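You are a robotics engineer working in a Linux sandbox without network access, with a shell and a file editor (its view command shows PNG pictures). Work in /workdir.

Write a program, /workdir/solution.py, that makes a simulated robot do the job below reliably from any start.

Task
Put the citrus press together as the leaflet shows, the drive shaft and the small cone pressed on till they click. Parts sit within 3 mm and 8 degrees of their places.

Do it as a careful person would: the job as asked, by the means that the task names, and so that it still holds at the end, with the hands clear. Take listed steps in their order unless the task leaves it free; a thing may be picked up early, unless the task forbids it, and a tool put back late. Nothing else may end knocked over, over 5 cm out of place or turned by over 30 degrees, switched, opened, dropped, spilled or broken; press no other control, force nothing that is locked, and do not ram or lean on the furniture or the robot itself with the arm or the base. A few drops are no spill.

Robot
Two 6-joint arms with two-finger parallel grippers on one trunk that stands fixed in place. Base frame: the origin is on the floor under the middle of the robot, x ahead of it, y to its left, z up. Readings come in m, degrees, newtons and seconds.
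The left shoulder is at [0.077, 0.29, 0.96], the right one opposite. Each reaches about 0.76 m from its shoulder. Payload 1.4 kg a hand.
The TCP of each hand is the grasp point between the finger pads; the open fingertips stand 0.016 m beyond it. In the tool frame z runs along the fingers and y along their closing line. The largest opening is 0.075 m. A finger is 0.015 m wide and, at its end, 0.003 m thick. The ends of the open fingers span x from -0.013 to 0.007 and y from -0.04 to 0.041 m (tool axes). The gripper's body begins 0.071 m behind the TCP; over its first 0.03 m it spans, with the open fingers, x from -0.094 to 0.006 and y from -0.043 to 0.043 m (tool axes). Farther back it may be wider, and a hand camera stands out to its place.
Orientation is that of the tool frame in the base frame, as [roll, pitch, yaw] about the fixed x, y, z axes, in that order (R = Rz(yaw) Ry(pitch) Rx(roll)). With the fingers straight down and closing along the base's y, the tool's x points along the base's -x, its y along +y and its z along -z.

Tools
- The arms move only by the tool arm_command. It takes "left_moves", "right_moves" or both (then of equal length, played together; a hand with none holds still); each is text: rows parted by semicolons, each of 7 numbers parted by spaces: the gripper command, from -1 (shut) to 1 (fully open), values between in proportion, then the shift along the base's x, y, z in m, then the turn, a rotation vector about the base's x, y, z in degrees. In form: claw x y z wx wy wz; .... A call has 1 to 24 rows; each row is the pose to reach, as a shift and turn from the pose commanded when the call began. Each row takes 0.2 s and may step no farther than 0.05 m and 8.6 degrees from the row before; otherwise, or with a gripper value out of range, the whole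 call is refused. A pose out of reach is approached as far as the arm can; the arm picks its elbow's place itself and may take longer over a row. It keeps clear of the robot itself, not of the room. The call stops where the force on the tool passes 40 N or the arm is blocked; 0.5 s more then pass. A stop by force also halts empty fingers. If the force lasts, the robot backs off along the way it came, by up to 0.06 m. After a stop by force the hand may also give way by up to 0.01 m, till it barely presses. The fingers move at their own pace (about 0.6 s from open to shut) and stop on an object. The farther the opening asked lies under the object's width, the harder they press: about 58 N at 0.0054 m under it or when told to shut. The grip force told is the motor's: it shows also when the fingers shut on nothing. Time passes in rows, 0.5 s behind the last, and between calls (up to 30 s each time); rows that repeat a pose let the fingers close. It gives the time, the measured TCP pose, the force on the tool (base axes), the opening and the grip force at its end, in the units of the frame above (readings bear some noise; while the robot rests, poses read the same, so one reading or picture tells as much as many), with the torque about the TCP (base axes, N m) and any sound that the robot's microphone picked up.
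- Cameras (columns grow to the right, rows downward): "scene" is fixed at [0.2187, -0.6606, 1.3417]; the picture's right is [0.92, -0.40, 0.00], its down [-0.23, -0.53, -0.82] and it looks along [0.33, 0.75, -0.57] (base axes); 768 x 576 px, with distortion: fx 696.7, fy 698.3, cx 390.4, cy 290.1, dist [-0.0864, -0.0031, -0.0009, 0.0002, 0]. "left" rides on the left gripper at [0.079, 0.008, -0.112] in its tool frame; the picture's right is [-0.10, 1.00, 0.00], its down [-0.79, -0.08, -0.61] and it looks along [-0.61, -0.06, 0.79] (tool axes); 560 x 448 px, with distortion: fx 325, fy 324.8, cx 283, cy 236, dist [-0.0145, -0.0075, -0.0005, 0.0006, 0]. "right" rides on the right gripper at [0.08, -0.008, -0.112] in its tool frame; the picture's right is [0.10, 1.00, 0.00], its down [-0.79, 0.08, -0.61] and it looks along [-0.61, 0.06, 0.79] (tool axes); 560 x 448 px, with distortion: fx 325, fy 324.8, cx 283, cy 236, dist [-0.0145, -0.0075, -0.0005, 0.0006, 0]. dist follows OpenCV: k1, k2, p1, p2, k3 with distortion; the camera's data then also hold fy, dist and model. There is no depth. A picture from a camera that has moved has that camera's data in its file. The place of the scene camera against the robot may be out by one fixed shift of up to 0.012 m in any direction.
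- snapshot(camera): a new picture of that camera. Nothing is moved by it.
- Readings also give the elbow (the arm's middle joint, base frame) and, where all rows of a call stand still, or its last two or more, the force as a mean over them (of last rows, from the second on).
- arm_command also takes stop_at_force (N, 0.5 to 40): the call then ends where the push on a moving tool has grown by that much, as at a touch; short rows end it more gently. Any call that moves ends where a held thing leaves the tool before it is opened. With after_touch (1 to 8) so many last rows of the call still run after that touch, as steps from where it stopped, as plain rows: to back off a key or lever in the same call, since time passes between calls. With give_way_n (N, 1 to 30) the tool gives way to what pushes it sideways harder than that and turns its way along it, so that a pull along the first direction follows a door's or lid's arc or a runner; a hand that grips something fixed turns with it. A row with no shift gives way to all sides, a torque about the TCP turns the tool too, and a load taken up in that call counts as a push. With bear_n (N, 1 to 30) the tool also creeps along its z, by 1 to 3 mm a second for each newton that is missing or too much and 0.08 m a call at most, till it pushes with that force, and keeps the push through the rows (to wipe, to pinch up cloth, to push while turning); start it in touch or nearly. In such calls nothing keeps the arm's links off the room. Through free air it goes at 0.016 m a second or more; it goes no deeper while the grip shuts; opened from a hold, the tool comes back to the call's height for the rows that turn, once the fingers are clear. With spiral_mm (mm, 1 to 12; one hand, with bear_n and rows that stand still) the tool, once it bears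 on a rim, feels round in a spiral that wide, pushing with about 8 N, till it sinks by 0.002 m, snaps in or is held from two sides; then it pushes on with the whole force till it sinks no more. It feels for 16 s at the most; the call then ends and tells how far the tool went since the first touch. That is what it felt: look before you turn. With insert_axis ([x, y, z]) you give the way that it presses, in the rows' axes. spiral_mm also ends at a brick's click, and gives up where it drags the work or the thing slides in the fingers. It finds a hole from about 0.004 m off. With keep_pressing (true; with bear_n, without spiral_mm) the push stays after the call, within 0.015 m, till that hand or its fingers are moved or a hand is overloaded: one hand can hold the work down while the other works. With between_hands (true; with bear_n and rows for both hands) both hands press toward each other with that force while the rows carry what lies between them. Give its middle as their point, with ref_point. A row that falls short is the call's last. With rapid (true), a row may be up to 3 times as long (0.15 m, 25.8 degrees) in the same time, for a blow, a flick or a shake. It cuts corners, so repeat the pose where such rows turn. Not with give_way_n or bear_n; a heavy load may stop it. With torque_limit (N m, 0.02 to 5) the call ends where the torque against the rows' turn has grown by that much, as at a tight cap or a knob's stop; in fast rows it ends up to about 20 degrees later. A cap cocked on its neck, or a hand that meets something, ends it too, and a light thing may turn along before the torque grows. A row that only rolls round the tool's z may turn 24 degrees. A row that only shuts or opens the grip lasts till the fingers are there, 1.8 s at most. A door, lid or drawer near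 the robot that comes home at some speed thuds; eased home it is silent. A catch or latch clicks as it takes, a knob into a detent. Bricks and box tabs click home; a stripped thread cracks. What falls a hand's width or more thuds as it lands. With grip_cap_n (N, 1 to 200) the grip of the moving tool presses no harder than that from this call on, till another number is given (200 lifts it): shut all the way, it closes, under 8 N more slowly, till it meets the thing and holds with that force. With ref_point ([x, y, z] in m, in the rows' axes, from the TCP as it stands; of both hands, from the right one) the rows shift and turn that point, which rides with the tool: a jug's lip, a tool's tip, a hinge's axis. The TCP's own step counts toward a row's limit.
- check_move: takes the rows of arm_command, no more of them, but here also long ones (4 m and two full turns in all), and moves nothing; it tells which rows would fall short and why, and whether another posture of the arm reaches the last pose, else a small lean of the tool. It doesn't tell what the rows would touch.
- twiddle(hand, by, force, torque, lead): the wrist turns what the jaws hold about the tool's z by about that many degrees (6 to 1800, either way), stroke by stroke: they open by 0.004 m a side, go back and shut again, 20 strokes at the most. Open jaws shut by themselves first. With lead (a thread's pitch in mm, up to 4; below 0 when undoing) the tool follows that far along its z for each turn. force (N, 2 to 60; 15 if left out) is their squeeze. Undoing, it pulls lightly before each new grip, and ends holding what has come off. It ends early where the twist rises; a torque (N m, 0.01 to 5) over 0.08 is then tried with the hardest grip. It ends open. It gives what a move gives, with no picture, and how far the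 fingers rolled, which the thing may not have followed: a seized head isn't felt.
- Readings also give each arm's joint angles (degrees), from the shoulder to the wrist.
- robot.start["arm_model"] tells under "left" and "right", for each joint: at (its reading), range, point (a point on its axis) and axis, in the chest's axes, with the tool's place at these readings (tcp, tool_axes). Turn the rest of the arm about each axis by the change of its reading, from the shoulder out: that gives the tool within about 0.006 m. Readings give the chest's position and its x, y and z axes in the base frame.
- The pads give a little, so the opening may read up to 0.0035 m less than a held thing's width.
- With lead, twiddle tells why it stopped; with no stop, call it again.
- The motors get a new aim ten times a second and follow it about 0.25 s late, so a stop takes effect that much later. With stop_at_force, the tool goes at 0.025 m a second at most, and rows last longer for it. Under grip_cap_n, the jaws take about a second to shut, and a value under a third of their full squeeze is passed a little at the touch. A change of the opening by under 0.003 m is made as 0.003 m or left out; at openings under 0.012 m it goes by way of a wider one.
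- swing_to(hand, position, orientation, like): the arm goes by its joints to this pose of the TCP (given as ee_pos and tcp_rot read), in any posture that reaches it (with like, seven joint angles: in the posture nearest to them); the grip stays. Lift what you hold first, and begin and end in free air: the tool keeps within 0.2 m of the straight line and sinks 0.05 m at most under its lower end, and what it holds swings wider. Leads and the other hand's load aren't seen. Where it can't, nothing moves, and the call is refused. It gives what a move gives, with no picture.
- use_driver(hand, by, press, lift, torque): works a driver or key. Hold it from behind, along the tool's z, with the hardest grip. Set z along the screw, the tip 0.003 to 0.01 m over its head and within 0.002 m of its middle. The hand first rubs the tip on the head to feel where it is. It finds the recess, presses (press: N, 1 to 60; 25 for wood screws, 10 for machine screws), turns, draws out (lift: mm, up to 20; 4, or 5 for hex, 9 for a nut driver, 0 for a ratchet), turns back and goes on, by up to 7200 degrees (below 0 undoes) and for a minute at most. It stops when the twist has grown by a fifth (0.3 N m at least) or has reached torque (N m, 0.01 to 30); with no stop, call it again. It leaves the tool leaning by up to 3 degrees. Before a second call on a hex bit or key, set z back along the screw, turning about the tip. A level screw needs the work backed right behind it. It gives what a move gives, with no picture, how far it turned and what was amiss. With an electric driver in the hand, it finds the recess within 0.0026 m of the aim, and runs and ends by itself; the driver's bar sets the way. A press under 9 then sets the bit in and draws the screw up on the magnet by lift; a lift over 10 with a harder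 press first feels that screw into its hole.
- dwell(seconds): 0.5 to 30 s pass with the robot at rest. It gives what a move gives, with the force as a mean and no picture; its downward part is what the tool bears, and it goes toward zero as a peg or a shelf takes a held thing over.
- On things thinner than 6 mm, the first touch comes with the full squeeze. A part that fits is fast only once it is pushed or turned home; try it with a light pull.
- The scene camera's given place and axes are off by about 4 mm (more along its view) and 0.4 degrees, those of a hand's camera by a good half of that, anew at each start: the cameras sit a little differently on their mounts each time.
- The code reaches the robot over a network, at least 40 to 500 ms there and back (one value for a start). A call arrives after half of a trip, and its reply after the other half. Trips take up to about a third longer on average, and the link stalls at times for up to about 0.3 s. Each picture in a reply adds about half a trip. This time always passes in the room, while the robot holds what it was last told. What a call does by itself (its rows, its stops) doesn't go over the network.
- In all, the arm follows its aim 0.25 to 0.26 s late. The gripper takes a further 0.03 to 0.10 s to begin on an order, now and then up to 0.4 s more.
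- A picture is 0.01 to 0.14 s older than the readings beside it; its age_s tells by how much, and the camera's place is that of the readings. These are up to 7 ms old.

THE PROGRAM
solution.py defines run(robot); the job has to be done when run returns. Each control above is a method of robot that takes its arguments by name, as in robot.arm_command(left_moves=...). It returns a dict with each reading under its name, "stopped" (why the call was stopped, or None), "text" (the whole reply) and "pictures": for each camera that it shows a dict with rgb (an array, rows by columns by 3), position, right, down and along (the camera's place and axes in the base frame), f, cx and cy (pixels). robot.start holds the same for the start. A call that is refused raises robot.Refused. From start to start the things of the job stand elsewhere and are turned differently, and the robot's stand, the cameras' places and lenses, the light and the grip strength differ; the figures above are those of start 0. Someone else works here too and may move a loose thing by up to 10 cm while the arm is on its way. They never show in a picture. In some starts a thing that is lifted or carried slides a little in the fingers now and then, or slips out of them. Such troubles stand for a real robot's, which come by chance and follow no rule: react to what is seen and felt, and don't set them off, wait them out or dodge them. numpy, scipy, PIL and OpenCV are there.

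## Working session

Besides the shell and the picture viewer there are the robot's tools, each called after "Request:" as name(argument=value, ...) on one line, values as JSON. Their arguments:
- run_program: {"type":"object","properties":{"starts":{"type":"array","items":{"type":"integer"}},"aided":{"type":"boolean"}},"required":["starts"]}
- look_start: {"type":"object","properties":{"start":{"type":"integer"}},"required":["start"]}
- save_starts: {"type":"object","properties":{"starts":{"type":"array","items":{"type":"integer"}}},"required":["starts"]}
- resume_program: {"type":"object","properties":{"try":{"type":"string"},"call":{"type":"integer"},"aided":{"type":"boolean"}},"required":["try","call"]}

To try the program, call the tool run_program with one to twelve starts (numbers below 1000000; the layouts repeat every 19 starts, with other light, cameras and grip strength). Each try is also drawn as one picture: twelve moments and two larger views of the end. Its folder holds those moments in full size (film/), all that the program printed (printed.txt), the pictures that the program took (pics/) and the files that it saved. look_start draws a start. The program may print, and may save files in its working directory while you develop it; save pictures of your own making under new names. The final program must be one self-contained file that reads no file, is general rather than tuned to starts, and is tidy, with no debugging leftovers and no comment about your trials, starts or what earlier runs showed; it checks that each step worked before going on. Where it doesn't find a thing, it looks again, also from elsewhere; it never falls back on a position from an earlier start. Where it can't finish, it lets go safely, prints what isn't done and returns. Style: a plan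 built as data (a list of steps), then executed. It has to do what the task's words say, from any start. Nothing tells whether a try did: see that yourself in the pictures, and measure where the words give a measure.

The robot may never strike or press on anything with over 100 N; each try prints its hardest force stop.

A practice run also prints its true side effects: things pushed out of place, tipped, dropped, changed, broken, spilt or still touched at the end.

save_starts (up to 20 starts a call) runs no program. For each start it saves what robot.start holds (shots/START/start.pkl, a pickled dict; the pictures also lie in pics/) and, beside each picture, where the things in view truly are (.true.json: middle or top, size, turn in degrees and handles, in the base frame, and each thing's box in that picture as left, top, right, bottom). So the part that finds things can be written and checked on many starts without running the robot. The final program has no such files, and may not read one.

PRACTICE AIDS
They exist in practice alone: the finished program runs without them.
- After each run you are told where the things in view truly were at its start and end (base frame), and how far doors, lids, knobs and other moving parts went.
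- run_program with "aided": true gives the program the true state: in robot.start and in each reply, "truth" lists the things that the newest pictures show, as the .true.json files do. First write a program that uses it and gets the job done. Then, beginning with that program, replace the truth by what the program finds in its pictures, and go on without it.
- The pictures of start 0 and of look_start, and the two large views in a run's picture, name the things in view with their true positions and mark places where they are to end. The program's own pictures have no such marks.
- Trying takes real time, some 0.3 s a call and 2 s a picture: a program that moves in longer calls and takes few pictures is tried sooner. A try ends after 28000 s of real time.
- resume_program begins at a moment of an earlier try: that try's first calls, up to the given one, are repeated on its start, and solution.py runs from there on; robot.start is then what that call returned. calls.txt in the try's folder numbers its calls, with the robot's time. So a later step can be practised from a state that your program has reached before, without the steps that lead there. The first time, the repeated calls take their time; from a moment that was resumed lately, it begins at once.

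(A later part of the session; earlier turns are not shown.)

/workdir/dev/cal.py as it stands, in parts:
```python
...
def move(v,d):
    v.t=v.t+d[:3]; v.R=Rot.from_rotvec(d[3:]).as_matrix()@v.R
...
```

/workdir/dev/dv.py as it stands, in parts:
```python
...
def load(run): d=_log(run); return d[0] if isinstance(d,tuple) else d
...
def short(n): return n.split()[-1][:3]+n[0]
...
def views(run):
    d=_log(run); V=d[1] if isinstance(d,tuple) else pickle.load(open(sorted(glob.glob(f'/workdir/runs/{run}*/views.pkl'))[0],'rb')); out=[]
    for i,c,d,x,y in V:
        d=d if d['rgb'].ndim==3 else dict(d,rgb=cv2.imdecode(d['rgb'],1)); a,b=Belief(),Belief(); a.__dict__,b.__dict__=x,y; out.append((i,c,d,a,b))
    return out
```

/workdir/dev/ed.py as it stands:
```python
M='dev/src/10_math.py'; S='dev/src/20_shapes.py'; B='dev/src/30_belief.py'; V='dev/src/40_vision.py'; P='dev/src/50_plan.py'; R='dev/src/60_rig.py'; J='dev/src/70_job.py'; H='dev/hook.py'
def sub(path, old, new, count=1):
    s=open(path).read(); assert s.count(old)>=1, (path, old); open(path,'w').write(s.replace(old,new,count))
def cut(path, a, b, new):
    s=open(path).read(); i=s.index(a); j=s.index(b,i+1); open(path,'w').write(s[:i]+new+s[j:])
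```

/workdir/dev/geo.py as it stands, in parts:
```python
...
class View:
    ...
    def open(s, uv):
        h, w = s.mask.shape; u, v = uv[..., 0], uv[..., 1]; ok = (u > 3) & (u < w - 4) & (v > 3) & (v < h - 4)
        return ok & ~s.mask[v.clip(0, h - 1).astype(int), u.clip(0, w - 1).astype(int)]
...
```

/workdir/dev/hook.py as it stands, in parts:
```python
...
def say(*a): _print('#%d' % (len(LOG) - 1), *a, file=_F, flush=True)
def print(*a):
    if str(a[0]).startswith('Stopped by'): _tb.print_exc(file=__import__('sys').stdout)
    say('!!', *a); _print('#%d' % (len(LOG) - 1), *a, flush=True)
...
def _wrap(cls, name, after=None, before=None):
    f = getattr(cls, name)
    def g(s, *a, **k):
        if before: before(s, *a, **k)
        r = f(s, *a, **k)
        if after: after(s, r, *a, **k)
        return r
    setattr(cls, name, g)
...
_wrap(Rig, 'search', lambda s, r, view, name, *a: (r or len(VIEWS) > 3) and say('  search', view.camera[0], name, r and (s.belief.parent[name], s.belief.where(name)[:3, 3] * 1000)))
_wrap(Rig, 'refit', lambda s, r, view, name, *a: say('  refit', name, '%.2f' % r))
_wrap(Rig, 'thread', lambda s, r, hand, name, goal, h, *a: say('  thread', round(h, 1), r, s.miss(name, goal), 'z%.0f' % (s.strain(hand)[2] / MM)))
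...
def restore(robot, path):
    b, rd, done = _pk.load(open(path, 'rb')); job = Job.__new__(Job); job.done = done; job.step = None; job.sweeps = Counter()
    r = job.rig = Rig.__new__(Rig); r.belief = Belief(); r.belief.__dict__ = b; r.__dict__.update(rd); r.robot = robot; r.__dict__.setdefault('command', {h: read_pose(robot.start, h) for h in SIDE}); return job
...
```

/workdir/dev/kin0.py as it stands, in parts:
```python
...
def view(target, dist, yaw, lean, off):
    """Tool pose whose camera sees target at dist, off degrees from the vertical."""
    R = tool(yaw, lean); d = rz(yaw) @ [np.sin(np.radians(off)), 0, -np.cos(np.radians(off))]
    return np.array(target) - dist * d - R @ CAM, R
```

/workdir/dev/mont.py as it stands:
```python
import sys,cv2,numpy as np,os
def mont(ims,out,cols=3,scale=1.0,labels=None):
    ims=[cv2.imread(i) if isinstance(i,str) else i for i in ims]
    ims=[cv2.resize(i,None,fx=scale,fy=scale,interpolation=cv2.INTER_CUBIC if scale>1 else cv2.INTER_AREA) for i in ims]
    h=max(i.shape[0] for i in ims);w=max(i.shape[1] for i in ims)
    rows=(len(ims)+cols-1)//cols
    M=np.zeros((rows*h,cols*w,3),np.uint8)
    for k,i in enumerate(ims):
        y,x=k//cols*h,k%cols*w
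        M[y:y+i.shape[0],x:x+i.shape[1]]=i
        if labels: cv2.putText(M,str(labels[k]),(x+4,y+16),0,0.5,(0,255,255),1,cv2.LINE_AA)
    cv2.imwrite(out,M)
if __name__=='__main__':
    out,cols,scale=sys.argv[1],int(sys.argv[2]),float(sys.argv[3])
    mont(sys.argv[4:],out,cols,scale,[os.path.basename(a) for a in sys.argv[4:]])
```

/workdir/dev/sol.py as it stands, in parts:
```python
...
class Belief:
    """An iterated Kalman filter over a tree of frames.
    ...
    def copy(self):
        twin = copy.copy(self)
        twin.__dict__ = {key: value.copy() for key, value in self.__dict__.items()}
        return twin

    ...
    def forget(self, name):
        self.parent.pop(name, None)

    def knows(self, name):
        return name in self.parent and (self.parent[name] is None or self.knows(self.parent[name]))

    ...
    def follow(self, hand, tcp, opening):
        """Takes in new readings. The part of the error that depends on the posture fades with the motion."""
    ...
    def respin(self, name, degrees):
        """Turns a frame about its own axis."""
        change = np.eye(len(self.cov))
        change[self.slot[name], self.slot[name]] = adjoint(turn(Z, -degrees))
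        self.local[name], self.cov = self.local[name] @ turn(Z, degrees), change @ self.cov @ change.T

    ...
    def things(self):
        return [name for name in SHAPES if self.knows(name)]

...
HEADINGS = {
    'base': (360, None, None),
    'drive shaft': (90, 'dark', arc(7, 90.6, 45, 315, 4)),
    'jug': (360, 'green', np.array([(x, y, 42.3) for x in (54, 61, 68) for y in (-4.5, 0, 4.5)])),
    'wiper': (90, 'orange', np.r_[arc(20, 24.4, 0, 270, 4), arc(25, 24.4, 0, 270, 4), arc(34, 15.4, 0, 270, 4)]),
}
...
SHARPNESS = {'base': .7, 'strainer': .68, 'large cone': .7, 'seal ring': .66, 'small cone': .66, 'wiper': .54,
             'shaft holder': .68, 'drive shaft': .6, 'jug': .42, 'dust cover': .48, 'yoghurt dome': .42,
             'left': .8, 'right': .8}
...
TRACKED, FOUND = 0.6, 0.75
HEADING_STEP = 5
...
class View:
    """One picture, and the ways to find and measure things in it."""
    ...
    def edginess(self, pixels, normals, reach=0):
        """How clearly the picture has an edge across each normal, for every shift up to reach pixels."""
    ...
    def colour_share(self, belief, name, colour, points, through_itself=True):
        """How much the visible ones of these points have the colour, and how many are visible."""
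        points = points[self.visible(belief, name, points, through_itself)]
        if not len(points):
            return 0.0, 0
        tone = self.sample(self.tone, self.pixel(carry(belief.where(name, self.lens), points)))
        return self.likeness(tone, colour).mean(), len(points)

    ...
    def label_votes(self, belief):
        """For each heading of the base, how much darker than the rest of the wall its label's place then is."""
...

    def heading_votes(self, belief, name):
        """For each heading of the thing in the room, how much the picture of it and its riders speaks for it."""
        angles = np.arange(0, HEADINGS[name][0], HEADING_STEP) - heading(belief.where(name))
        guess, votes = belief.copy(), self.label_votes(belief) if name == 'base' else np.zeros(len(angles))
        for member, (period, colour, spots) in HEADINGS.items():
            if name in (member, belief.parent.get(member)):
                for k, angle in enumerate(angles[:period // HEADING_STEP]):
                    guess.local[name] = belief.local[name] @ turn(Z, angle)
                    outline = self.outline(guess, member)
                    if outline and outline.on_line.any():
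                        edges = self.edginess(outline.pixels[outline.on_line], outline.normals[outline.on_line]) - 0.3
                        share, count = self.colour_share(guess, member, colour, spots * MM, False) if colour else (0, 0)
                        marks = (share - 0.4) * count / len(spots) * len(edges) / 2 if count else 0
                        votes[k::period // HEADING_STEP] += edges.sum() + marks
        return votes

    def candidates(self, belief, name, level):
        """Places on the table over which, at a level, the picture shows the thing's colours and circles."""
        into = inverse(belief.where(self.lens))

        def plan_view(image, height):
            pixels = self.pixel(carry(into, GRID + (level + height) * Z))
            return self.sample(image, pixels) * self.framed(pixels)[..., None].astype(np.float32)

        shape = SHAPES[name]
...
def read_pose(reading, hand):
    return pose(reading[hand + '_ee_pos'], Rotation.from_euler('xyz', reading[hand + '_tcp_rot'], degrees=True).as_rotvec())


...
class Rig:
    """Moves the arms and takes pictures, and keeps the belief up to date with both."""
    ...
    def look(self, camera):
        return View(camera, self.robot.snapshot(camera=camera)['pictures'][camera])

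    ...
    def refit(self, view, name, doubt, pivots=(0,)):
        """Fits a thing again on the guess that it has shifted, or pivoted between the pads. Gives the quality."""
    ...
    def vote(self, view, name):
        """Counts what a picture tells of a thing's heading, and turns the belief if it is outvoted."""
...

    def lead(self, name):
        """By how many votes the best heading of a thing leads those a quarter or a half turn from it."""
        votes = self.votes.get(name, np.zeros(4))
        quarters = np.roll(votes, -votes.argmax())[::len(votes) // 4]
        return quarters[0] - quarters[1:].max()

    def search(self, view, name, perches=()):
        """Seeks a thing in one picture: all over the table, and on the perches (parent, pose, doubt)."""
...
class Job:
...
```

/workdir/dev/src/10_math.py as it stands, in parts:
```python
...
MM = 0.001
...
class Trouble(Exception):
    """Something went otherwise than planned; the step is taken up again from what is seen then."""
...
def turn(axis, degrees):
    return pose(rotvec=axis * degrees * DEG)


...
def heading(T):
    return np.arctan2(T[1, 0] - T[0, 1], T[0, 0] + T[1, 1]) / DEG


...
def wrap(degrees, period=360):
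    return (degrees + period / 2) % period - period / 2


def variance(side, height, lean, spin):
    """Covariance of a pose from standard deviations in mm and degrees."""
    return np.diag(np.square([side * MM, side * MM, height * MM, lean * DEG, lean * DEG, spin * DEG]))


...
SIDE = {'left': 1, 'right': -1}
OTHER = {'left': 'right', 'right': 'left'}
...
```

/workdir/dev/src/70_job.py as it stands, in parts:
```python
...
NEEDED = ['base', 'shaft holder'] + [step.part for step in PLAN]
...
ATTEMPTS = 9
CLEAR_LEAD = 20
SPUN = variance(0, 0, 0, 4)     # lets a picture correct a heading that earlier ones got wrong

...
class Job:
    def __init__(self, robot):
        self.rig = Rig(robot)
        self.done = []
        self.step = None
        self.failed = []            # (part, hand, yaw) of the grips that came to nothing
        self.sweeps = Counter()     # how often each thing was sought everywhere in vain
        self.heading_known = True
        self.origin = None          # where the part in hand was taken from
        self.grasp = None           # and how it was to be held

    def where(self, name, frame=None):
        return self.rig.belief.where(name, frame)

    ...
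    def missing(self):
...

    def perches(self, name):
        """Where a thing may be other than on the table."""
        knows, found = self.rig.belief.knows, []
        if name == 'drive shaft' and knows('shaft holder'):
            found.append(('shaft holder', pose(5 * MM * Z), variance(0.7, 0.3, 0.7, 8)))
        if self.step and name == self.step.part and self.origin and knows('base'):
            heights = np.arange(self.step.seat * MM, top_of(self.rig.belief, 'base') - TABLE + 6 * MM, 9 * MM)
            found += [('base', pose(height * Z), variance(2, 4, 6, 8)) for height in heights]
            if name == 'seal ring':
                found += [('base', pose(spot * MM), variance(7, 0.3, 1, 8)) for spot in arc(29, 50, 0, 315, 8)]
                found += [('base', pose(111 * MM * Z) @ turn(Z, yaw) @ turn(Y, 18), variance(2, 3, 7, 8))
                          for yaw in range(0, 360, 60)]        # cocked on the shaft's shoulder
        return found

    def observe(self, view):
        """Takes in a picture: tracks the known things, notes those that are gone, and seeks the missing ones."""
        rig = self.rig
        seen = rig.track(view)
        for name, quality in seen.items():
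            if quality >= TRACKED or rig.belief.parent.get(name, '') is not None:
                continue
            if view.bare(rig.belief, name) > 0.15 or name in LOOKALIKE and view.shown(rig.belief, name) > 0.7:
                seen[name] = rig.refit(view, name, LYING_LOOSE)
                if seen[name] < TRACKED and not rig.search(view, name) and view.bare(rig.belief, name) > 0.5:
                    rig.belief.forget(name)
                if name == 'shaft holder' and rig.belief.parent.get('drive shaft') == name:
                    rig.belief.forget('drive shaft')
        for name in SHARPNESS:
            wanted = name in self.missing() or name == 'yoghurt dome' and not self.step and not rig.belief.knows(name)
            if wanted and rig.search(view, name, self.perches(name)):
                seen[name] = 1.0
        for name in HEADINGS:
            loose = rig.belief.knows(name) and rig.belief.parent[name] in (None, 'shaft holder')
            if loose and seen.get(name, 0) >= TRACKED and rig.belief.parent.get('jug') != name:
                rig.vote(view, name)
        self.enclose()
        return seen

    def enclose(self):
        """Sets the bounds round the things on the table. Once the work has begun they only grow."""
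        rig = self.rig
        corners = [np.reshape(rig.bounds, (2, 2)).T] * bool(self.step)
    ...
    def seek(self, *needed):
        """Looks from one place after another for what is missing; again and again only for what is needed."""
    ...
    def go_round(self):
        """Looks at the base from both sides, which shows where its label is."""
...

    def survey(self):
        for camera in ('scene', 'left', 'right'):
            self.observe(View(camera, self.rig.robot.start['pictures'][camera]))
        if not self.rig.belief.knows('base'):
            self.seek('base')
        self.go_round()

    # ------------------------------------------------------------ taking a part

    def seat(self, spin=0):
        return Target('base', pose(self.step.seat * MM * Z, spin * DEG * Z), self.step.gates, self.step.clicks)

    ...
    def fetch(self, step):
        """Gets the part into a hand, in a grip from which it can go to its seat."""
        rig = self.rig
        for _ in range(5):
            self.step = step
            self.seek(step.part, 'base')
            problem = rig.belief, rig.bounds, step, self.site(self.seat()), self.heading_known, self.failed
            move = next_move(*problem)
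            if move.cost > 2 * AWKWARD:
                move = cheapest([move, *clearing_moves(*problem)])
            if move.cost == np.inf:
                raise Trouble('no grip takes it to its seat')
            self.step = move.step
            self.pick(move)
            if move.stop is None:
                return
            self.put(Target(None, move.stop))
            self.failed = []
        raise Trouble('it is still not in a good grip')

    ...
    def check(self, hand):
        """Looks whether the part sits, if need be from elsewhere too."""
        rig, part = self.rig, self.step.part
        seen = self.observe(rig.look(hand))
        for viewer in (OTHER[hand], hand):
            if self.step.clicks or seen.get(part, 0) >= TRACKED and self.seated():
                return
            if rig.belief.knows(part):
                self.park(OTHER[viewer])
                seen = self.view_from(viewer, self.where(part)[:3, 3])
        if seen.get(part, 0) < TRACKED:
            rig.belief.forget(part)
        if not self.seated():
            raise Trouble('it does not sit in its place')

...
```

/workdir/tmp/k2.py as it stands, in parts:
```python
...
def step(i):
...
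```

```bash
cd /workdir; PYTHONPATH=dev python - <<'E'
from ed import *
cut(V,'    def heading_votes(self','    def candidates(self','''    def spin_scores(self, belief, name, angles, colour=None, spots=None):
        """How well a thing's straight edges, and any coloured spots, fit the picture when it is turned by each angle."""
        guess, scores = belief.copy(), np.zeros(len(angles))
        for k, angle in enumerate(angles):
            guess.local[name] = belief.local[name] @ turn(Z, angle)
            outline = self.outline(guess, name)
            if outline and outline.on_line.any():
                edges = self.edginess(outline.pixels[outline.on_line], outline.normals[outline.on_line]) - 0.3
                share, count = self.colour_share(guess, name, colour, spots * MM, False) if colour else (0, 0)
                scores[k] = edges.sum() + ((share - 0.4) * count / len(spots) * len(edges) / 2 if count else 0)
        return scores

    def heading_votes(self, belief, name):
        """For each heading of the thing in the room, how much the picture of it and its riders speaks for it."""
        angles = np.arange(0, HEADINGS[name][0], HEADING_STEP) - heading(belief.where(name))
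        votes = self.label_votes(belief) if name == 'base' else np.zeros(len(angles))
        for member, (period, *marks) in HEADINGS.items():
            if name in (member, belief.parent.get(member)):
                votes += np.resize(self.spin_scores(belief, member, angles[:period // HEADING_STEP], *marks), len(votes))
        return votes

''')
sub(R,'''    def lead(self, name):''','''    def align(self, view, name):
        """Turns the belief of a thing if the picture clearly shows it spun a little, as it may between the fingers."""
        angles = np.r_[0, np.arange(-24, 24.1, 1.5)]
        scores = view.spin_scores(self.belief, name, angles)
        if scores.max() > max(scores[0], 0) + 20:
            self.belief.respin(name, angles[scores.argmax()])
            self.refit(view, name, variance(0, 0, 0, 1))

    def lead(self, name):''')
sub(J,'''CLEAR_LEAD = 20
''','''CLEAR_LEAD, SURE_LEAD = 20, 80
''')
sub(J,'''        for name in SHARPNESS:
            wanted = name in self.missing() or name == 'yoghurt dome' and not self.step and not rig.belief.knows(name)
            if wanted and rig.search(view, name, self.perches(name)):
                seen[name] = 1.0
        for name in HEADINGS:
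            loose = rig.belief.knows(name) and rig.belief.parent[name] in (None, 'shaft holder')
            if loose and seen.get(name, 0) >= TRACKED and rig.belief.parent.get('jug') != name:
                rig.vote(view, name)
        self.enclose()
        return seen
''','''        for name in SHARPNESS:
            if self.sought(name) and rig.search(view, name, self.perches(name)):
                seen[name] = 1.0
        clear = [name for name in rig.belief.things() if seen.get(name, 0) >= TRACKED]
        self.sightings.update(clear)
        for name in filter(HEADINGS.get, clear):
            if rig.belief.parent[name] not in (None, 'shaft holder'):
                if name == self.step.part:
                    rig.align(view, name)
            elif name != 'base' or rig.lead(name) < SURE_LEAD and rig.belief.parent.get('jug') != name:
                rig.vote(view, name)
        self.enclose()
        return seen
''')
sub(J,'''    def perches(self, name):''','''    def sought(self, name):
        """Whether to search a picture for a thing. The shaft looks like much else, so its holder comes first."""
        if name == 'yoghurt dome':
            return not self.step and not self.rig.belief.knows(name)
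        return name in self.missing() and (name != 'drive shaft' or self.rig.belief.knows('shaft holder'))

    def perches(self, name):''')
sub(J,'''        self.sweeps = Counter()     # how often each thing was sought everywhere in vain
''','''        self.sweeps = Counter()     # how often each thing was sought everywhere in vain
        self.sightings = Counter()  # in how many pictures each thing was seen
''')
sub(J,'''            self.seek('base')
        self.go_round()
''','''            self.seek('base')
        self.go_round()
        for name in NEEDED:
            if self.sightings[name] < 2:    # one picture may deceive
                self.rig.belief.forget(name)
        self.enclose()
''')
sub(J,'''            if move.cost == np.inf:
                raise Trouble('no grip takes it to its seat')
''','''            if move.cost == np.inf:
                rig.belief.forget(step.part)
                raise Trouble('no grip takes it to its seat')
''')
sub(J,'''        seen = self.observe(rig.look(hand))
        for viewer in (OTHER[hand], hand):
''','''        seen = self.observe(rig.look(hand))
        if self.step.period == 360:     # the fingers hide its heading
            seen = {}
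        for viewer in (OTHER[hand], hand):
''')
sub(H,"_wrap(Rig, 'refit',","_wrap(Belief, 'respin', lambda s, r, name, d: say('  RESPIN', name, '%.1f' % d))\n_wrap(Rig, 'refit',")
sub(H,"job.sweeps = Counter()","job.sweeps = Counter(); job.sightings = Counter()")
E
dev/build.sh dev/hook.py; grep -n "def seek" -A20 dev/src/70_job.py | head -5; ls dev/*.py tmp/*.py
```

```text
118:    def seek(self, *needed):
119-        """Looks from one place after another for what is missing; again and again only for what is needed."""
120-        def wanting():
121-            return [name for name in self.missing() if self.sweeps[name] < (3 if name in needed else 1)]
122-
dev/ba.py
dev/cal.py
dev/dv.py
dev/e1.py
dev/e2.py
dev/e3.py
dev/ed.py
dev/geo.py
dev/hook.py
dev/kin0.py
dev/lib0.py
dev/mont.py
dev/mv.py
dev/shapes.py
dev/sol.py
dev/sv.py
dev/ut.py
dev/v5_hook.py
dev/x1.py
dev/x2.py
dev/x3.py
dev/x4.py
dev/x5.py
tmp/bv.py
tmp/c.py
tmp/c1.py
tmp/c2.py
tmp/col.py
tmp/e1.py
tmp/e2.py
tmp/e3.py
tmp/e4.py
tmp/f.py
tmp/f2.py
tmp/f3.py
tmp/f4.py
tmp/g.py
tmp/g2.py
tmp/g3.py
tmp/g4.py
tmp/h.py
tmp/h1.py
tmp/hv.py
tmp/j1.py
tmp/j2.py
tmp/j3.py
tmp/jv.py
tmp/k.py
tmp/k1.py
tmp/k2.py
tmp/k3.py
tmp/kp.py
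tmp/m.py
tmp/m1.py
tmp/o.py
tmp/o1.py
tmp/p1.py
tmp/p2.py
tmp/pl.py
tmp/r.py
tmp/r1.py
tmp/r2.py
tmp/r3.py
tmp/r4.py
tmp/r5.py
tmp/rv.py
tmp/s.py
tmp/s1.py
tmp/sc.py
tmp/sol_010.py
tmp/t1.py
tmp/t2.py
tmp/t3.py
tmp/t4.py
tmp/t5.py
tmp/t6.py
tmp/t7.py
tmp/t8.py
tmp/u1.py
```

```bash
cd /workdir/dev; cat > ../tmp/sv0.py <<'E'
import sys; sys.path.insert(0,'/workdir/dev')
from dv import *
class Fake:
    Refused=Exception
for run in sys.argv[1:]:
    L=load(run); V=views(run); f=Fake(); f.start=L[0][2]; job=Job(f); t=time.time()
    k=0
    for i,c,d,x,y in V:
        if i>6: break
        for n,kw,o in L[k+1:i+1]:
            if 'left_ee_pos' in o and n!='snapshot':
                for h in SIDE: job.rig.belief.follow(h,read_pose(o,h),o[h+'_grip_width'])
        k=i; job.observe(View(c,d))
    b=job.rig.belief
    print(run,'%.0fs'%(time.time()-t),'lead %.0f'%job.rig.lead('base'),' '.join('%s(%d,%d|%d%s)'%(short(n),*b.where(n)[:2,3]*1000,job.sightings[n],' h%.0f'%heading(b.where(n)) if n in HEADINGS else '') for n in b.things()),job.missing())
# align on a logged case
for run,at in (('019_start83',140),('019_start83',135),('019_start79',175),('018_start71',344)):
    for i,c,d,x,y in views(run):
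        if i==at:
            r=Rig.__new__(Rig); r.belief=y; h=heading(y.where('jug')); r.align(View(c,d),'jug'); print(run,at,'%.1f -> %.1f'%(h,heading(r.belief.where('jug'))))
E
python ../tmp/sv0.py 019_start76 019_start86 019_start84 018_start74
```

```text
019_start76 21s lead 86 basb(611,-54|5 h-90) hols(414,139|3) shad(414,139|3 h6) rins(413,-210|2) jugj(639,88|3 h50) strs(646,-192|4) wipw(492,52|1 h82) cons(500,-46|5) conl(366,-128|4) covd(516,-190|4) domy(597,268|2) []
019_start86 18s lead 44 basb(520,-87|3 h-86) hols(368,67|4) shad(367,68|4 h6) rins(352,162|3) jugj(581,72|4 h50) strs(586,-213|4) wipw(451,77|4 h-0) cons(369,-39|5) conl(337,-166|2) domy(541,252|2) ['dust cover']
019_start84 16s lead 52 basb(369,-66|5 h94) hols(214,131|3) shad(213,131|3 h93) rins(176,62|1) jugj(473,85|5 h50) strs(472,-212|5) wipw(308,86|4 h68) cons(223,-209|4) conl(221,-89|5) covd(328,-202|5) domy(432,264|1) []
018_start74 18s lead 10 basb(401,-50|5 h-0) hols(274,137|4) shad(274,136|2 h59) rins(504,-64|4) jugj(533,114|4 h50) strs(530,-201|5) wipw(370,144|3 h2) cons(291,35|4) conl(283,-181|3) covd(402,-169|5) domy(493,294|1) []
019_start83 140 -89.7 -> -96.2
019_start83 135 48.9 -> 48.9
019_start79 175 -84.4 -> -81.0
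018_start71 344 -89.7 -> -89.7
```

```bash
cd /workdir; python -c "import ast;ast.parse(open('solution.py').read())"
```

```text
(no output)
```

Request:
run_program(starts=[76,83,86,88,89,90,91,92,93,94,95,96])

```text
start 76: the program ran to its end; ended at 783 s after 507 calls; force stops 0; side effects: none; picture: runs/020_start76/film.png
truly, at the start (base frame, m): citrus press base middle [0.596, -0.067, 0.772], turned -90.0 degrees; seal ring middle [0.397, -0.221, 0.745], turned -131.0 degrees; juice jug middle [0.629, 0.08, 0.766], turned 50.0 degrees; pulp strainer middle [0.629, -0.205, 0.752], turned -91.0 degrees; pulp wiper middle [0.478, 0.041, 0.753], turned -98.0 degrees; large cone middle [0.352, -0.139, 0.765], turned 25.0 degrees; dust cover middle [0.5, -0.202, 0.787], turned -90.0 degrees; drive shaft middle [0.402, 0.128, 0.79], turned -88.0 degrees; small cone middle [0.486, -0.058, 0.759], turned 45.0 degrees; shaft holder middle [0.402, 0.128, 0.751], turned -88.0 degrees; green jar lid middle [0.415, 0.33, 0.746], turned -90.0 degrees; clear dome middle [0.585, 0.255, 0.782], turned -90.0 degrees; red jar lid middle [0.415, 0.42, 0.746], turned -90.0 degrees
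truly, at the end (base frame, m): citrus press base middle [0.595, -0.073, 0.772], turned -88.0 degrees; seal ring middle [0.595, -0.073, 0.795], turned -130.0 degrees; juice jug middle [0.595, -0.08, 0.816], turned -88.0 degrees; pulp strainer middle [0.594, -0.073, 0.847], turned -103.0 degrees; pulp wiper middle [0.595, -0.073, 0.855], turned -88.0 degrees; dust cover middle [0.593, -0.073, 0.899], turned -87.0 degrees; drive shaft middle [0.595, -0.073, 0.836], turned -89.0 degrees; small cone middle [0.595, -0.073, 0.887], turned 89.0 degrees; red jar lid middle [0.415, 0.42, 0.746], turned -90.0 degrees; orange jar lid middle [0.415, 0.51, 0.746], turned -90.0 degrees; green jar lid middle [0.415, 0.33, 0.746], turned -90.0 degrees; yoghurt maker middle [0.58, 0.475, 0.766], turned -90.0 degrees; shaft holder middle [0.401, 0.125, 0.751], turned -88.0 degrees; clear dome middle [0.585, 0.255, 0.782], turned -90.0 degrees
#507 The citrus press is together.

start 83: the program ran to its end; ended at 955 s after 483 calls; force stops 0; side effects: none; picture: runs/020_start83/film.png
truly, at the start (base frame, m): citrus press base middle [0.431, -0.024, 0.772], turned -89.0 degrees; seal ring middle [0.207, -0.105, 0.745], turned 31.0 degrees; juice jug middle [0.479, 0.13, 0.766], turned 50.0 degrees; pulp strainer middle [0.468, -0.174, 0.752], turned -87.0 degrees; pulp wiper middle [0.335, 0.104, 0.753], turned -81.0 degrees; large cone middle [0.219, -0.185, 0.765], turned 6.0 degrees; dust cover middle [0.339, -0.158, 0.787], turned -85.0 degrees; drive shaft middle [0.235, 0.07, 0.79], turned -113.0 degrees; small cone middle [0.247, -0.028, 0.759], turned -5.0 degrees; shaft holder middle [0.235, 0.07, 0.751], turned -113.0 degrees; clear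 dome middle [0.435, 0.305, 0.782], turned -90.0 degrees; green jar lid middle [0.265, 0.38, 0.746], turned -90.0 degrees; leaflet middle [0.619, -0.015, 0.885], turned -90.0 degrees
truly, at the end (base frame, m): citrus press base middle [0.431, -0.024, 0.772], turned -89.0 degrees; seal ring middle [0.431, -0.024, 0.795], turned 156.0 degrees; juice jug middle [0.431, -0.031, 0.816], turned -89.0 degrees; pulp strainer middle [0.43, -0.024, 0.847], turned -71.0 degrees; pulp wiper middle [0.431, -0.023, 0.855], turned -88.0 degrees; large cone middle [0.43, -0.023, 0.896], turned 110.0 degrees; dust cover middle [0.43, -0.024, 0.899], turned -85.0 degrees; drive shaft middle [0.431, -0.024, 0.836], turned -90.0 degrees; small cone middle [0.431, -0.024, 0.887], turned 2.0 degrees; red jar lid middle [0.265, 0.47, 0.746], turned -90.0 degrees; green jar lid middle [0.265, 0.38, 0.746], turned -90.0 degrees; orange jar lid middle [0.265, 0.56, 0.746], turned -90.0 degrees; yoghurt maker middle [0.43, 0.525, 0.766], turned -90.0 degrees; clear dome middle [0.435, 0.305, 0.782], turned -90.0 degrees; leaflet middle [0.619, 0.525, 0.885], turned -90.0 degrees; shaft holder middle [0.233, 0.07, 0.751], turned -113.0 degrees
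#98 seal ring: it has turned between the fingers
#165 jug: stopped in row 2 (left hand): the held thing left the tool; the commanded pose is now the measured one
#168 jug: it slipped out of the fingers
#483 The citrus press is together.

start 86: the program ran to its end; ended at 678 s after 425 calls; force stops 0; side effects: none; picture: runs/020_start86/film.png
truly, at the start (base frame, m): citrus press base middle [0.514, -0.085, 0.772], turned -86.0 degrees; seal ring middle [0.346, 0.164, 0.745], turned 118.0 degrees; juice jug middle [0.579, 0.08, 0.766], turned 50.0 degrees; pulp strainer middle [0.58, -0.21, 0.752], turned -90.0 degrees; pulp wiper middle [0.445, 0.08, 0.753], turned -90.0 degrees; large cone middle [0.332, -0.164, 0.765], turned -63.0 degrees; dust cover middle [0.438, -0.223, 0.787], turned -88.0 degrees; drive shaft middle [0.362, 0.07, 0.79], turned -84.0 degrees; small cone middle [0.363, -0.037, 0.759], turned -102.0 degrees; shaft holder middle [0.362, 0.07, 0.751], turned -84.0 degrees; green jar lid middle [0.365, 0.33, 0.746], turned -90.0 degrees; clear dome middle [0.535, 0.255, 0.782], turned -90.0 degrees; red jar lid middle [0.365, 0.42, 0.746], turned -90.0 degrees
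truly, at the end (base frame, m): citrus press base middle [0.514, -0.085, 0.772], turned -86.0 degrees; seal ring middle [0.513, -0.085, 0.795], turned 83.0 degrees; juice jug middle [0.514, -0.092, 0.816], turned -85.0 degrees; pulp strainer middle [0.513, -0.085, 0.847], turned -100.0 degrees; pulp wiper middle [0.514, -0.085, 0.855], turned -85.0 degrees; large cone middle [0.513, -0.085, 0.896], turned -59.0 degrees; dust cover middle [0.512, -0.086, 0.899], turned -101.0 degrees; drive shaft middle [0.514, -0.085, 0.836], turned -87.0 degrees; small cone middle [0.514, -0.085, 0.887], turned -88.0 degrees; red jar lid middle [0.365, 0.42, 0.746], turned -90.0 degrees; orange jar lid middle [0.365, 0.51, 0.746], turned -90.0 degrees; green jar lid middle [0.365, 0.33, 0.746], turned -90.0 degrees; orange yoghurt jar middle [0.428, 0.68, 0.773], turned -90.0 degrees; yoghurt maker middle [0.53, 0.475, 0.766], turned -90.0 degrees; blue yoghurt jar middle [0.51, 0.635, 0.773], turned -90.0 degrees; clear dome middle [0.535, 0.255, 0.782], turned -90.0 degrees
#368 dust cover: stopped in row 6 (right hand): the held thing left the tool; the commanded pose is now the measured one
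#371 dust cover: it slipped out of the fingers
#425 The citrus press is together.

start 88: the program ran to its end; ended at 833 s after 448 calls; force stops 0; side effects: none; picture: runs/020_start88/film.png
truly, at the start (base frame, m): citrus press base middle [0.552, 0.024, 0.772], turned -175.0 degrees; seal ring middle [0.371, -0.074, 0.745], turned 94.0 degrees; juice jug middle [0.629, 0.18, 0.766], turned 50.0 degrees; pulp strainer middle [0.62, -0.12, 0.752], turned -82.0 degrees; pulp wiper middle [0.477, 0.205, 0.753], turned -98.0 degrees; large cone middle [0.424, -0.001, 0.765], turned 151.0 degrees; dust cover middle [0.495, -0.123, 0.787], turned -92.0 degrees; drive shaft middle [0.378, 0.214, 0.79], turned -80.0 degrees; small cone middle [0.366, 0.114, 0.759], turned 149.0 degrees; shaft holder middle [0.378, 0.214, 0.751], turned -80.0 degrees; green jar lid middle [0.415, 0.43, 0.746], turned -90.0 degrees; clear dome middle [0.585, 0.355, 0.782], turned -90.0 degrees; red jar lid middle [0.415, 0.52, 0.746], turned -90.0 degrees
truly, at the end (base frame, m): citrus press base middle [0.552, 0.024, 0.772], turned -175.0 degrees; juice jug middle [0.545, 0.024, 0.816], turned -175.0 degrees; pulp strainer middle [0.551, 0.024, 0.847], turned -11.0 degrees; pulp wiper middle [0.552, 0.024, 0.855], turned -176.0 degrees; large cone middle [0.552, 0.024, 0.896], turned 141.0 degrees; dust cover middle [0.551, 0.025, 0.899], turned -70.0 degrees; green jar lid middle [0.415, 0.43, 0.746], turned -90.0 degrees; red jar lid middle [0.415, 0.52, 0.746], turned -90.0 degrees; shaft holder middle [0.376, 0.214, 0.751], turned -79.0 degrees; clear dome middle [0.585, 0.355, 0.782], turned -90.0 degrees; yoghurt maker middle [0.58, 0.575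, 0.766], turned -90.0 degrees
#153 jug: stopped in row 6 (left hand): the held thing left the tool; the commanded pose is now the measured one
#156 jug: it slipped out of the fingers
#162 jug: it is not where it was
#448 The citrus press is together.

start 89: the program ran to its end; ended at 755 s after 478 calls; force stops 0; side effects: none; picture: runs/020_start89/film.png
truly, at the start (base frame, m): citrus press base middle [0.417, -0.027, 0.772], turned -88.0 degrees; seal ring middle [0.326, -0.032, 0.745], turned -168.0 degrees; juice jug middle [0.479, 0.13, 0.766], turned 50.0 degrees; pulp strainer middle [0.467, -0.178, 0.752], turned 91.0 degrees; pulp wiper middle [0.274, 0.16, 0.753], turned -5.0 degrees; large cone middle [0.219, -0.178, 0.765], turned 81.0 degrees; dust cover middle [0.346, -0.16, 0.787], turned -91.0 degrees; drive shaft middle [0.278, 0.053, 0.79], turned -63.0 degrees; small cone middle [0.232, -0.031, 0.759], turned 98.0 degrees; shaft holder middle [0.278, 0.053, 0.751], turned -63.0 degrees; clear dome middle [0.435, 0.305, 0.782], turned -90.0 degrees; leaflet middle [0.619, -0.015, 0.885], turned -90.0 degrees; green jar lid middle [0.265, 0.38, 0.746], turned -90.0 degrees; red jar lid middle [0.265, 0.47, 0.746], turned -90.0 degrees
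truly, at the end (base frame, m): citrus press base middle [0.417, -0.027, 0.772], turned -88.0 degrees; juice jug middle [0.417, -0.033, 0.816], turned -89.0 degrees; pulp strainer middle [0.417, -0.028, 0.847], turned 107.0 degrees; pulp wiper middle [0.417, -0.028, 0.855], turned -89.0 degrees; large cone middle [0.417, -0.027, 0.896], turned 9.0 degrees; dust cover middle [0.416, -0.029, 0.899], turned -91.0 degrees; drive shaft middle [0.417, -0.027, 0.836], turned -89.0 degrees; small cone middle [0.417, -0.027, 0.887], turned -179.0 degrees; red jar lid middle [0.265, 0.47, 0.746], turned -90.0 degrees; green jar lid middle [0.265, 0.38, 0.746], turned -90.0 degrees; orange jar lid middle [0.265, 0.56, 0.746], turned -90.0 degrees; yoghurt maker middle [0.43, 0.525, 0.766], turned -90.0 degrees; clear dome middle [0.435, 0.305, 0.782], turned -90.0 degrees; blue yoghurt jar middle [0.41, 0.685, 0.773], turned -90.0 degrees; leaflet middle [0.619, 0.525, 0.885], turned -90.0 degrees
#478 The citrus press is together.

start 90: the program ran to its end; ended at 617 s after 401 calls; force stops 0; side effects: none; picture: runs/020_start90/film.png
truly, at the start (base frame, m): citrus press base middle [0.415, 0.085, 0.772], turned -90.0 degrees; seal ring middle [0.261, 0.318, 0.745], turned -6.0 degrees; juice jug middle [0.479, 0.23, 0.766], turned 50.0 degrees; pulp strainer middle [0.47, -0.047, 0.752], turned -99.0 degrees; pulp wiper middle [0.341, 0.202, 0.753], turned -89.0 degrees; large cone middle [0.217, -0.05, 0.765], turned -16.0 degrees; dust cover middle [0.331, -0.055, 0.787], turned 90.0 degrees; drive shaft middle [0.25, 0.193, 0.79], turned -106.0 degrees; small cone middle [0.287, 0.067, 0.759], turned -117.0 degrees; clear dome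 middle [0.435, 0.405, 0.782], turned -90.0 degrees; shaft holder middle [0.25, 0.193, 0.751], turned -106.0 degrees; green jar lid middle [0.265, 0.48, 0.746], turned -90.0 degrees; leaflet middle [0.619, 0.085, 0.885], turned -90.0 degrees; red jar lid middle [0.265, 0.57, 0.746], turned -90.0 degrees; yoghurt maker middle [0.43, 0.625, 0.766], turned -90.0 degrees
truly, at the end (base frame, m): citrus press base middle [0.414, 0.081, 0.772], turned -85.0 degrees; juice jug middle [0.414, 0.075, 0.816], turned -85.0 degrees; pulp strainer middle [0.413, 0.082, 0.847], turned -78.0 degrees; pulp wiper middle [0.414, 0.081, 0.855], turned -85.0 degrees; large cone middle [0.413, 0.081, 0.896], turned 105.0 degrees; dust cover middle [0.412, 0.082, 0.899], turned 105.0 degrees; drive shaft middle [0.414, 0.081, 0.836], turned -88.0 degrees; leaflet middle [0.619, 0.625, 0.885], turned -90.0 degrees
#317 large cone: it is not where it was
#401 The citrus press is together.

start 91: the program ran to its end; ended at 660 s after 391 calls; force stops 0; side effects: none; picture: runs/020_start91/film.png
truly, at the start (base frame, m): citrus press base middle [0.485, -0.123, 0.772], turned -84.0 degrees; seal ring middle [0.308, -0.077, 0.745], turned -170.0 degrees; juice jug middle [0.529, 0.03, 0.766], turned 50.0 degrees; pulp strainer middle [0.53, -0.26, 0.752], turned -90.0 degrees; pulp wiper middle [0.389, -0.007, 0.753], turned -88.0 degrees; large cone middle [0.28, -0.266, 0.765], turned -48.0 degrees; dust cover middle [0.397, -0.26, 0.787], turned -90.0 degrees; drive shaft middle [0.293, 0.014, 0.79], turned -113.0 degrees; small cone middle [0.352, -0.158, 0.759], turned -9.0 degrees; shaft holder middle [0.293, 0.014, 0.751], turned -113.0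 degrees; clear dome middle [0.485, 0.205, 0.782], turned -90.0 degrees; green jar lid middle [0.315, 0.28, 0.746], turned -90.0 degrees; red jar lid middle [0.315, 0.37, 0.746], turned -90.0 degrees; leaflet middle [0.669, -0.115, 0.885], turned -90.0 degrees
truly, at the end (base frame, m): citrus press base middle [0.484, -0.127, 0.772], turned -79.0 degrees; seal ring middle [0.483, -0.127, 0.795], turned 159.0 degrees; juice jug middle [0.485, -0.133, 0.816], turned -79.0 degrees; pulp strainer middle [0.483, -0.127, 0.847], turned -94.0 degrees; pulp wiper middle [0.484, -0.126, 0.855], turned -83.0 degrees; large cone middle [0.484, -0.126, 0.896], turned 63.0 degrees; dust cover middle [0.483, -0.127, 0.899], turned -85.0 degrees; drive shaft middle [0.484, -0.127, 0.836], turned -172.0 degrees; small cone middle [0.484, -0.127, 0.887], turned 6.0 degrees; orange jar lid middle [0.315, 0.46, 0.746], turned -90.0 degrees; red jar lid middle [0.315, 0.37, 0.746], turned -90.0 degrees; green jar lid middle [0.315, 0.28, 0.746], turned -90.0 degrees; orange yoghurt jar middle [0.378, 0.63, 0.773], turned -90.0 degrees; yoghurt maker middle [0.48, 0.425, 0.766], turned -90.0 degrees; clear dome middle [0.485, 0.205, 0.782], turned -90.0 degrees; leaflet middle [0.669, 0.425, 0.885], turned -90.0 degrees
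#391 The citrus press is together.

start 92: the program ran to its end; ended at 636 s after 402 calls; force stops 0; side effects: none; picture: runs/020_start92/film.png
truly, at the start (base frame, m): citrus press base middle [0.515, 0.035, 0.772], turned -90.0 degrees; seal ring middle [0.323, 0.254, 0.745], turned -90.0 degrees; juice jug middle [0.579, 0.18, 0.766], turned 50.0 degrees; pulp strainer middle [0.522, -0.108, 0.752], turned 162.0 degrees; pulp wiper middle [0.445, 0.18, 0.753], turned -90.0 degrees; large cone middle [0.324, 0.002, 0.765], turned -85.0 degrees; dust cover middle [0.374, -0.099, 0.787], turned 87.0 degrees; drive shaft middle [0.362, 0.17, 0.79], turned -100.0 degrees; small cone middle [0.408, 0.081, 0.759], turned 132.0 degrees; shaft holder middle [0.362, 0.17, 0.751], turned -100.0 degrees; green jar lid middle [0.365, 0.43, 0.746], turned -90.0 degrees; clear dome middle [0.535, 0.355, 0.782], turned -90.0 degrees; red jar lid middle [0.365, 0.52, 0.746], turned -90.0 degrees
truly, at the end (base frame, m): citrus press base middle [0.515, 0.035, 0.772], turned -90.0 degrees; seal ring middle [0.514, 0.035, 0.795], turned -117.0 degrees; juice jug middle [0.515, 0.029, 0.816], turned -91.0 degrees; pulp strainer middle [0.514, 0.035, 0.847], turned 177.0 degrees; pulp wiper middle [0.515, 0.035, 0.855], turned -90.0 degrees; large cone middle [0.515, 0.036, 0.896], turned -69.0 degrees; dust cover middle [0.513, 0.036, 0.899], turned 103.0 degrees; drive shaft middle [0.515, 0.035, 0.836], turned -89.0 degrees; green jar lid middle [0.365, 0.43, 0.746], turned -90.0 degrees; clear dome middle [0.535, 0.355, 0.782], turned -90.0 degrees; shaft holder middle [0.361, 0.171, 0.751], turned -100.0 degrees; yoghurt maker middle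 [0.53, 0.575, 0.766], turned -90.0 degrees
#240 wiper: it is not where it was
#402 The citrus press is together.

start 93: the program ran to its end; ended at 535 s after 380 calls; force stops 0; side effects: none; picture: runs/020_start93/film.png
truly, at the start (base frame, m): citrus press base middle [0.395, -0.041, 0.772], turned 0.0 degrees; seal ring middle [0.498, -0.054, 0.745], turned 152.0 degrees; juice jug middle [0.529, 0.13, 0.766], turned 50.0 degrees; pulp strainer middle [0.525, -0.191, 0.752], turned 93.0 degrees; pulp wiper middle [0.363, 0.154, 0.753], turned -88.0 degrees; large cone middle [0.278, -0.173, 0.765], turned 135.0 degrees; dust cover middle [0.397, -0.16, 0.787], turned -90.0 degrees; drive shaft middle [0.267, 0.146, 0.79], turned -118.0 degrees; small cone middle [0.284, 0.044, 0.759], turned 51.0 degrees; shaft holder middle [0.267, 0.146, 0.751], turned -118.0 degrees; clear dome middle [0.485, 0.305, 0.782], turned -90.0 degrees; green jar lid middle [0.315, 0.38, 0.746], turned -90.0 degrees
truly, at the end (base frame, m): citrus press base middle [0.395, -0.041, 0.772], turned 0.0 degrees; seal ring middle [0.394, -0.041, 0.795], turned 84.0 degrees; juice jug middle [0.401, -0.041, 0.816], turned 0.0 degrees; pulp strainer middle [0.394, -0.042, 0.847], turned 107.0 degrees; pulp wiper middle [0.395, -0.041, 0.855], turned -90.0 degrees; large cone middle [0.395, -0.041, 0.896], turned 150.0 degrees; dust cover middle [0.394, -0.043, 0.899], turned -75.0 degrees; drive shaft middle [0.395, -0.041, 0.836], turned 179.0 degrees; red jar lid middle [0.315, 0.47, 0.746], turned -90.0 degrees; green jar lid middle [0.315, 0.38, 0.746], turned -90.0 degrees; orange jar lid middle [0.315, 0.56, 0.746], turned -90.0 degrees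; yoghurt maker middle [0.48, 0.525, 0.766], turned -90.0 degrees; clear dome middle [0.485, 0.305, 0.782], turned -90.0 degrees; orange yoghurt jar middle [0.378, 0.73, 0.773], turned -90.0 degrees; blue yoghurt jar middle [0.46, 0.685, 0.773], turned -90.0 degrees; shaft holder middle [0.267, 0.145, 0.751], turned -118.0 degrees
#29 drive shaft: the base is not where it was
#380 The citrus press is together.

start 94: the program ran to its end; ended at 671 s after 449 calls; force stops 0; side effects: none; picture: runs/020_start94/film.png
truly, at the start (base frame, m): citrus press base middle [0.431, -0.087, 0.772], turned -91.0 degrees; seal ring middle [0.247, -0.152, 0.745], turned 65.0 degrees; juice jug middle [0.479, 0.08, 0.766], turned 50.0 degrees; pulp strainer middle [0.48, -0.21, 0.752], turned -90.0 degrees; pulp wiper middle [0.337, 0.043, 0.753], turned -86.0 degrees; large cone middle [0.243, -0.227, 0.765], turned 171.0 degrees; dust cover middle [0.35, -0.216, 0.787], turned -89.0 degrees; drive shaft middle [0.237, 0.088, 0.79], turned -97.0 degrees; small cone middle [0.27, -0.077, 0.759], turned -118.0 degrees; shaft holder middle [0.237, 0.088, 0.751], turned -97.0 degrees; clear dome middle [0.435, 0.255, 0.782], turned -90.0 degrees; green jar lid middle [0.265, 0.33, 0.746], turned -90.0 degrees; leaflet middle [0.619, -0.065, 0.885], turned -90.0 degrees
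truly, at the end (base frame, m): pulp strainer middle [0.43, -0.093, 0.847], turned -57.0 degrees; pulp wiper middle [0.431, -0.092, 0.855], turned -89.0 degrees; large cone middle [0.43, -0.092, 0.896], turned 97.0 degrees; dust cover middle [0.429, -0.093, 0.899], turned -87.0 degrees; drive shaft middle [0.431, -0.092, 0.836], turned -180.0 degrees; small cone middle [0.431, -0.092, 0.887], turned 178.0 degrees; red jar lid middle [0.265, 0.42, 0.746], turned -90.0 degrees; orange jar lid middle [0.265, 0.51, 0.746], turned -90.0 degrees; yoghurt maker middle [0.43, 0.475, 0.766], turned -90.0 degrees; orange yoghurt jar middle [0.328, 0.68, 0.773], turned -90.0 degrees; blue yoghurt jar middle [0.41, 0.635, 0.773], turned -90.0 degrees; clear dome middle [0.435, 0.255, 0.782], turned -90.0 degrees; green yoghurt jar middle [0.495, 0.635, 0.773], turned -90.0 degrees; leaflet middle [0.619, 0.475, 0.885], turned -90.0 degrees; shaft holder middle [0.236, 0.086, 0.751], turned -97.0 degrees
#449 The citrus press is together.

start 95: the program ran to its end; ended at 670 s after 450 calls; force stops 0; side effects: none; picture: runs/020_start95/film.png
truly, at the start (base frame, m): citrus press base middle [0.596, -0.067, 0.772], turned -90.0 degrees; seal ring middle [0.397, -0.221, 0.745], turned -131.0 degrees; juice jug middle [0.629, 0.08, 0.766], turned 50.0 degrees; pulp strainer middle [0.629, -0.205, 0.752], turned -91.0 degrees; pulp wiper middle [0.478, 0.041, 0.753], turned -98.0 degrees; large cone middle [0.352, -0.139, 0.765], turned 25.0 degrees; dust cover middle [0.5, -0.202, 0.787], turned -90.0 degrees; drive shaft middle [0.402, 0.128, 0.79], turned -88.0 degrees; small cone middle [0.486, -0.058, 0.759], turned 45.0 degrees; red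 jar lid middle [0.415, 0.42, 0.746], turned -90.0 degrees; orange jar lid middle [0.415, 0.51, 0.746], turned -90.0 degrees; green jar lid middle [0.415, 0.33, 0.746], turned -90.0 degrees; shaft holder middle [0.402, 0.128, 0.751], turned -88.0 degrees; orange yoghurt jar middle [0.478, 0.68, 0.773], turned -90.0 degrees; yoghurt maker middle [0.58, 0.475, 0.766], turned -90.0 degrees; blue yoghurt jar middle [0.56, 0.635, 0.773], turned -90.0 degrees
truly, at the end (base frame, m): citrus press base middle [0.596, -0.068, 0.772], turned -89.0 degrees; juice jug middle [0.596, -0.075, 0.816], turned -90.0 degrees; pulp strainer middle [0.596, -0.068, 0.847], turned -106.0 degrees; pulp wiper middle [0.597, -0.068, 0.855], turned -90.0 degrees; large cone middle [0.596, -0.068, 0.896], turned 23.0 degrees; dust cover middle [0.595, -0.068, 0.899], turned -78.0 degrees; drive shaft middle [0.596, -0.068, 0.836], turned -90.0 degrees; orange jar lid middle [0.415, 0.51, 0.746], turned -90.0 degrees; green jar lid middle [0.415, 0.33, 0.746], turned -90.0 degrees; yoghurt maker middle [0.58, 0.475, 0.766], turned -90.0 degrees; blue yoghurt jar middle [0.56, 0.635, 0.773], turned -90.0 degrees; shaft holder middle [0.4, 0.126, 0.751], turned -88.0 degrees; clear dome middle [0.585, 0.255, 0.782], turned -90.0 degrees
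#450 The citrus press is together.

start 96: the program ran to its end; ended at 562 s after 385 calls; force stops 0; side effects: none; picture: runs/020_start96/film.png
truly, at the start (base frame, m): citrus press base middle [0.49, 0.028, 0.772], turned -96.0 degrees; seal ring middle [0.273, 0.258, 0.745], turned 71.0 degrees; juice jug middle [0.529, 0.18, 0.766], turned 50.0 degrees; pulp strainer middle [0.53, -0.117, 0.752], turned -94.0 degrees; pulp wiper middle [0.391, 0.195, 0.753], turned 95.0 degrees; large cone middle [0.296, -0.065, 0.765], turned -112.0 degrees; dust cover middle [0.407, -0.114, 0.787], turned -92.0 degrees; drive shaft middle [0.306, 0.172, 0.79], turned -93.0 degrees; small cone middle [0.368, 0.061, 0.759], turned -53.0 degrees; shaft holder middle [0.306, 0.172, 0.751], turned -93.0 degrees; clear dome middle [0.485, 0.355, 0.782], turned -90.0 degrees; green jar lid middle [0.315, 0.43, 0.746], turned -90.0 degrees; red jar lid middle [0.315, 0.52, 0.746], turned -90.0 degrees; leaflet middle [0.669, 0.035, 0.885], turned -90.0 degrees; yoghurt maker middle [0.48, 0.575, 0.766], turned -90.0 degrees
truly, at the end (base frame, m): citrus press base middle [0.49, 0.028, 0.772], turned -96.0 degrees; seal ring middle [0.489, 0.028, 0.795], turned 38.0 degrees; juice jug middle [0.489, 0.021, 0.816], turned -97.0 degrees; pulp strainer middle [0.489, 0.028, 0.847], turned -85.0 degrees; pulp wiper middle [0.49, 0.028, 0.855], turned 84.0 degrees; large cone middle [0.489, 0.028, 0.896], turned -87.0 degrees; dust cover middle [0.488, 0.028, 0.899], turned -83.0 degrees; green jar lid middle [0.315, 0.43, 0.746], turned -90.0 degrees; red jar lid middle [0.315, 0.52, 0.746], turned -90.0 degrees; orange jar lid middle [0.315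, 0.61, 0.746], turned -90.0 degrees; clear dome middle [0.485, 0.355, 0.782], turned -90.0 degrees; yoghurt maker middle [0.48, 0.575, 0.766], turned -90.0 degrees; shaft holder middle [0.305, 0.17, 0.751], turned -93.0 degrees; blue yoghurt jar middle [0.46, 0.735, 0.773], turned -90.0 degrees; orange yoghurt jar middle [0.378, 0.78, 0.773], turned -90.0 degrees; leaflet middle [0.669, 0.575, 0.885], turned -90.0 degrees
#385 The citrus press is together.
```

```bash
cd /workdir; cp -r dev/src dev/src_v8; grep -H RESPIN runs/020_*/detail.txt | grep -vE "small cone|#[0-6] " | cut -c10-70 | tr '\n' ';'; echo; cd dev; cat > ../tmp/bm.py <<'E'
import sys; sys.path.insert(0,'/workdir/dev')
from dv import *
for run in sys.argv[1:]:
    V=pickle.load(open(f'/workdir/runs/{run}/log.pkl','rb'))[1]; last=None; out=[]
    for i,c,d,x,y in V:
        b=Belief(); b.__dict__=y
        if i<7 or not b.knows('base'): continue
        T=b.where('base','scene lens'); ref=[n for n in ('yoghurt dome','dust cover','large cone') if b.parent.get(n,'')is None]
        cur={n:b.where('base')[:2,3]-b.where(n)[:2,3] for n in ref}; h=heading(b.where('base'))
        if last:
            ds=[cur[n]-last[0][n] for n in cur if n in last[0]]
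            if ds:
                dd=min(ds,key=np.linalg.norm)*1000
                if np.linalg.norm(dd)>1.5 or abs(wrap(h-last[1]))>1.5: out.append('#%d-%d (%.1f %.1f) %.1f deg'%(last[2],i,*dd,wrap(h-last[1])))
        last=cur,h,i
    print(run,'; '.join(out))
E
python ../tmp/bm.py 020_start76 020_start90 020_start91 020_start94; for s in 76 90 91 94; do grep -E "DONE" ../runs/020_start$s/detail.txt | awk '{printf "%s %s; ", $1,$3}'; echo; done
```

```text
start88/detail.txt:#162   RESPIN jug 49.9;start93/detail.txt:#29   RESPIN base 94.4;start93/detail.txt:#53   RESPIN base -90.6;
020_start76 #363-386 (-0.5 -1.9) -0.0 deg; #386-389 (0.9 -2.2) -0.1 deg; #445-448 (0.4 1.0) 2.9 deg
020_start90 #284-314 (-1.4 -3.0) -0.5 deg
020_start91 #264-279 (-0.7 -2.6) 0.4 deg; #279-282 (-0.4 -1.5) -0.1 deg
020_start94 #340-380 (-0.1 -3.3) 0.3 deg
#59 shad; #133 rins; #217 jugj; #302 strs; #339 wipw; #386 cons; #445 conl; #506 covd; 
#52 shad; #140 rins; #183 jugj; #232 strs; #263 wipw; #314 cons; #353 conl; #400 covd; 
#54 shad; #136 rins; #202 jugj; #243 strs; #279 wipw; #318 cons; #352 conl; #390 covd; 
#48 shad; #127 rins; #198 jugj; #269 strs; #317 wipw; #380 cons; #414 conl; #448 covd; 
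```

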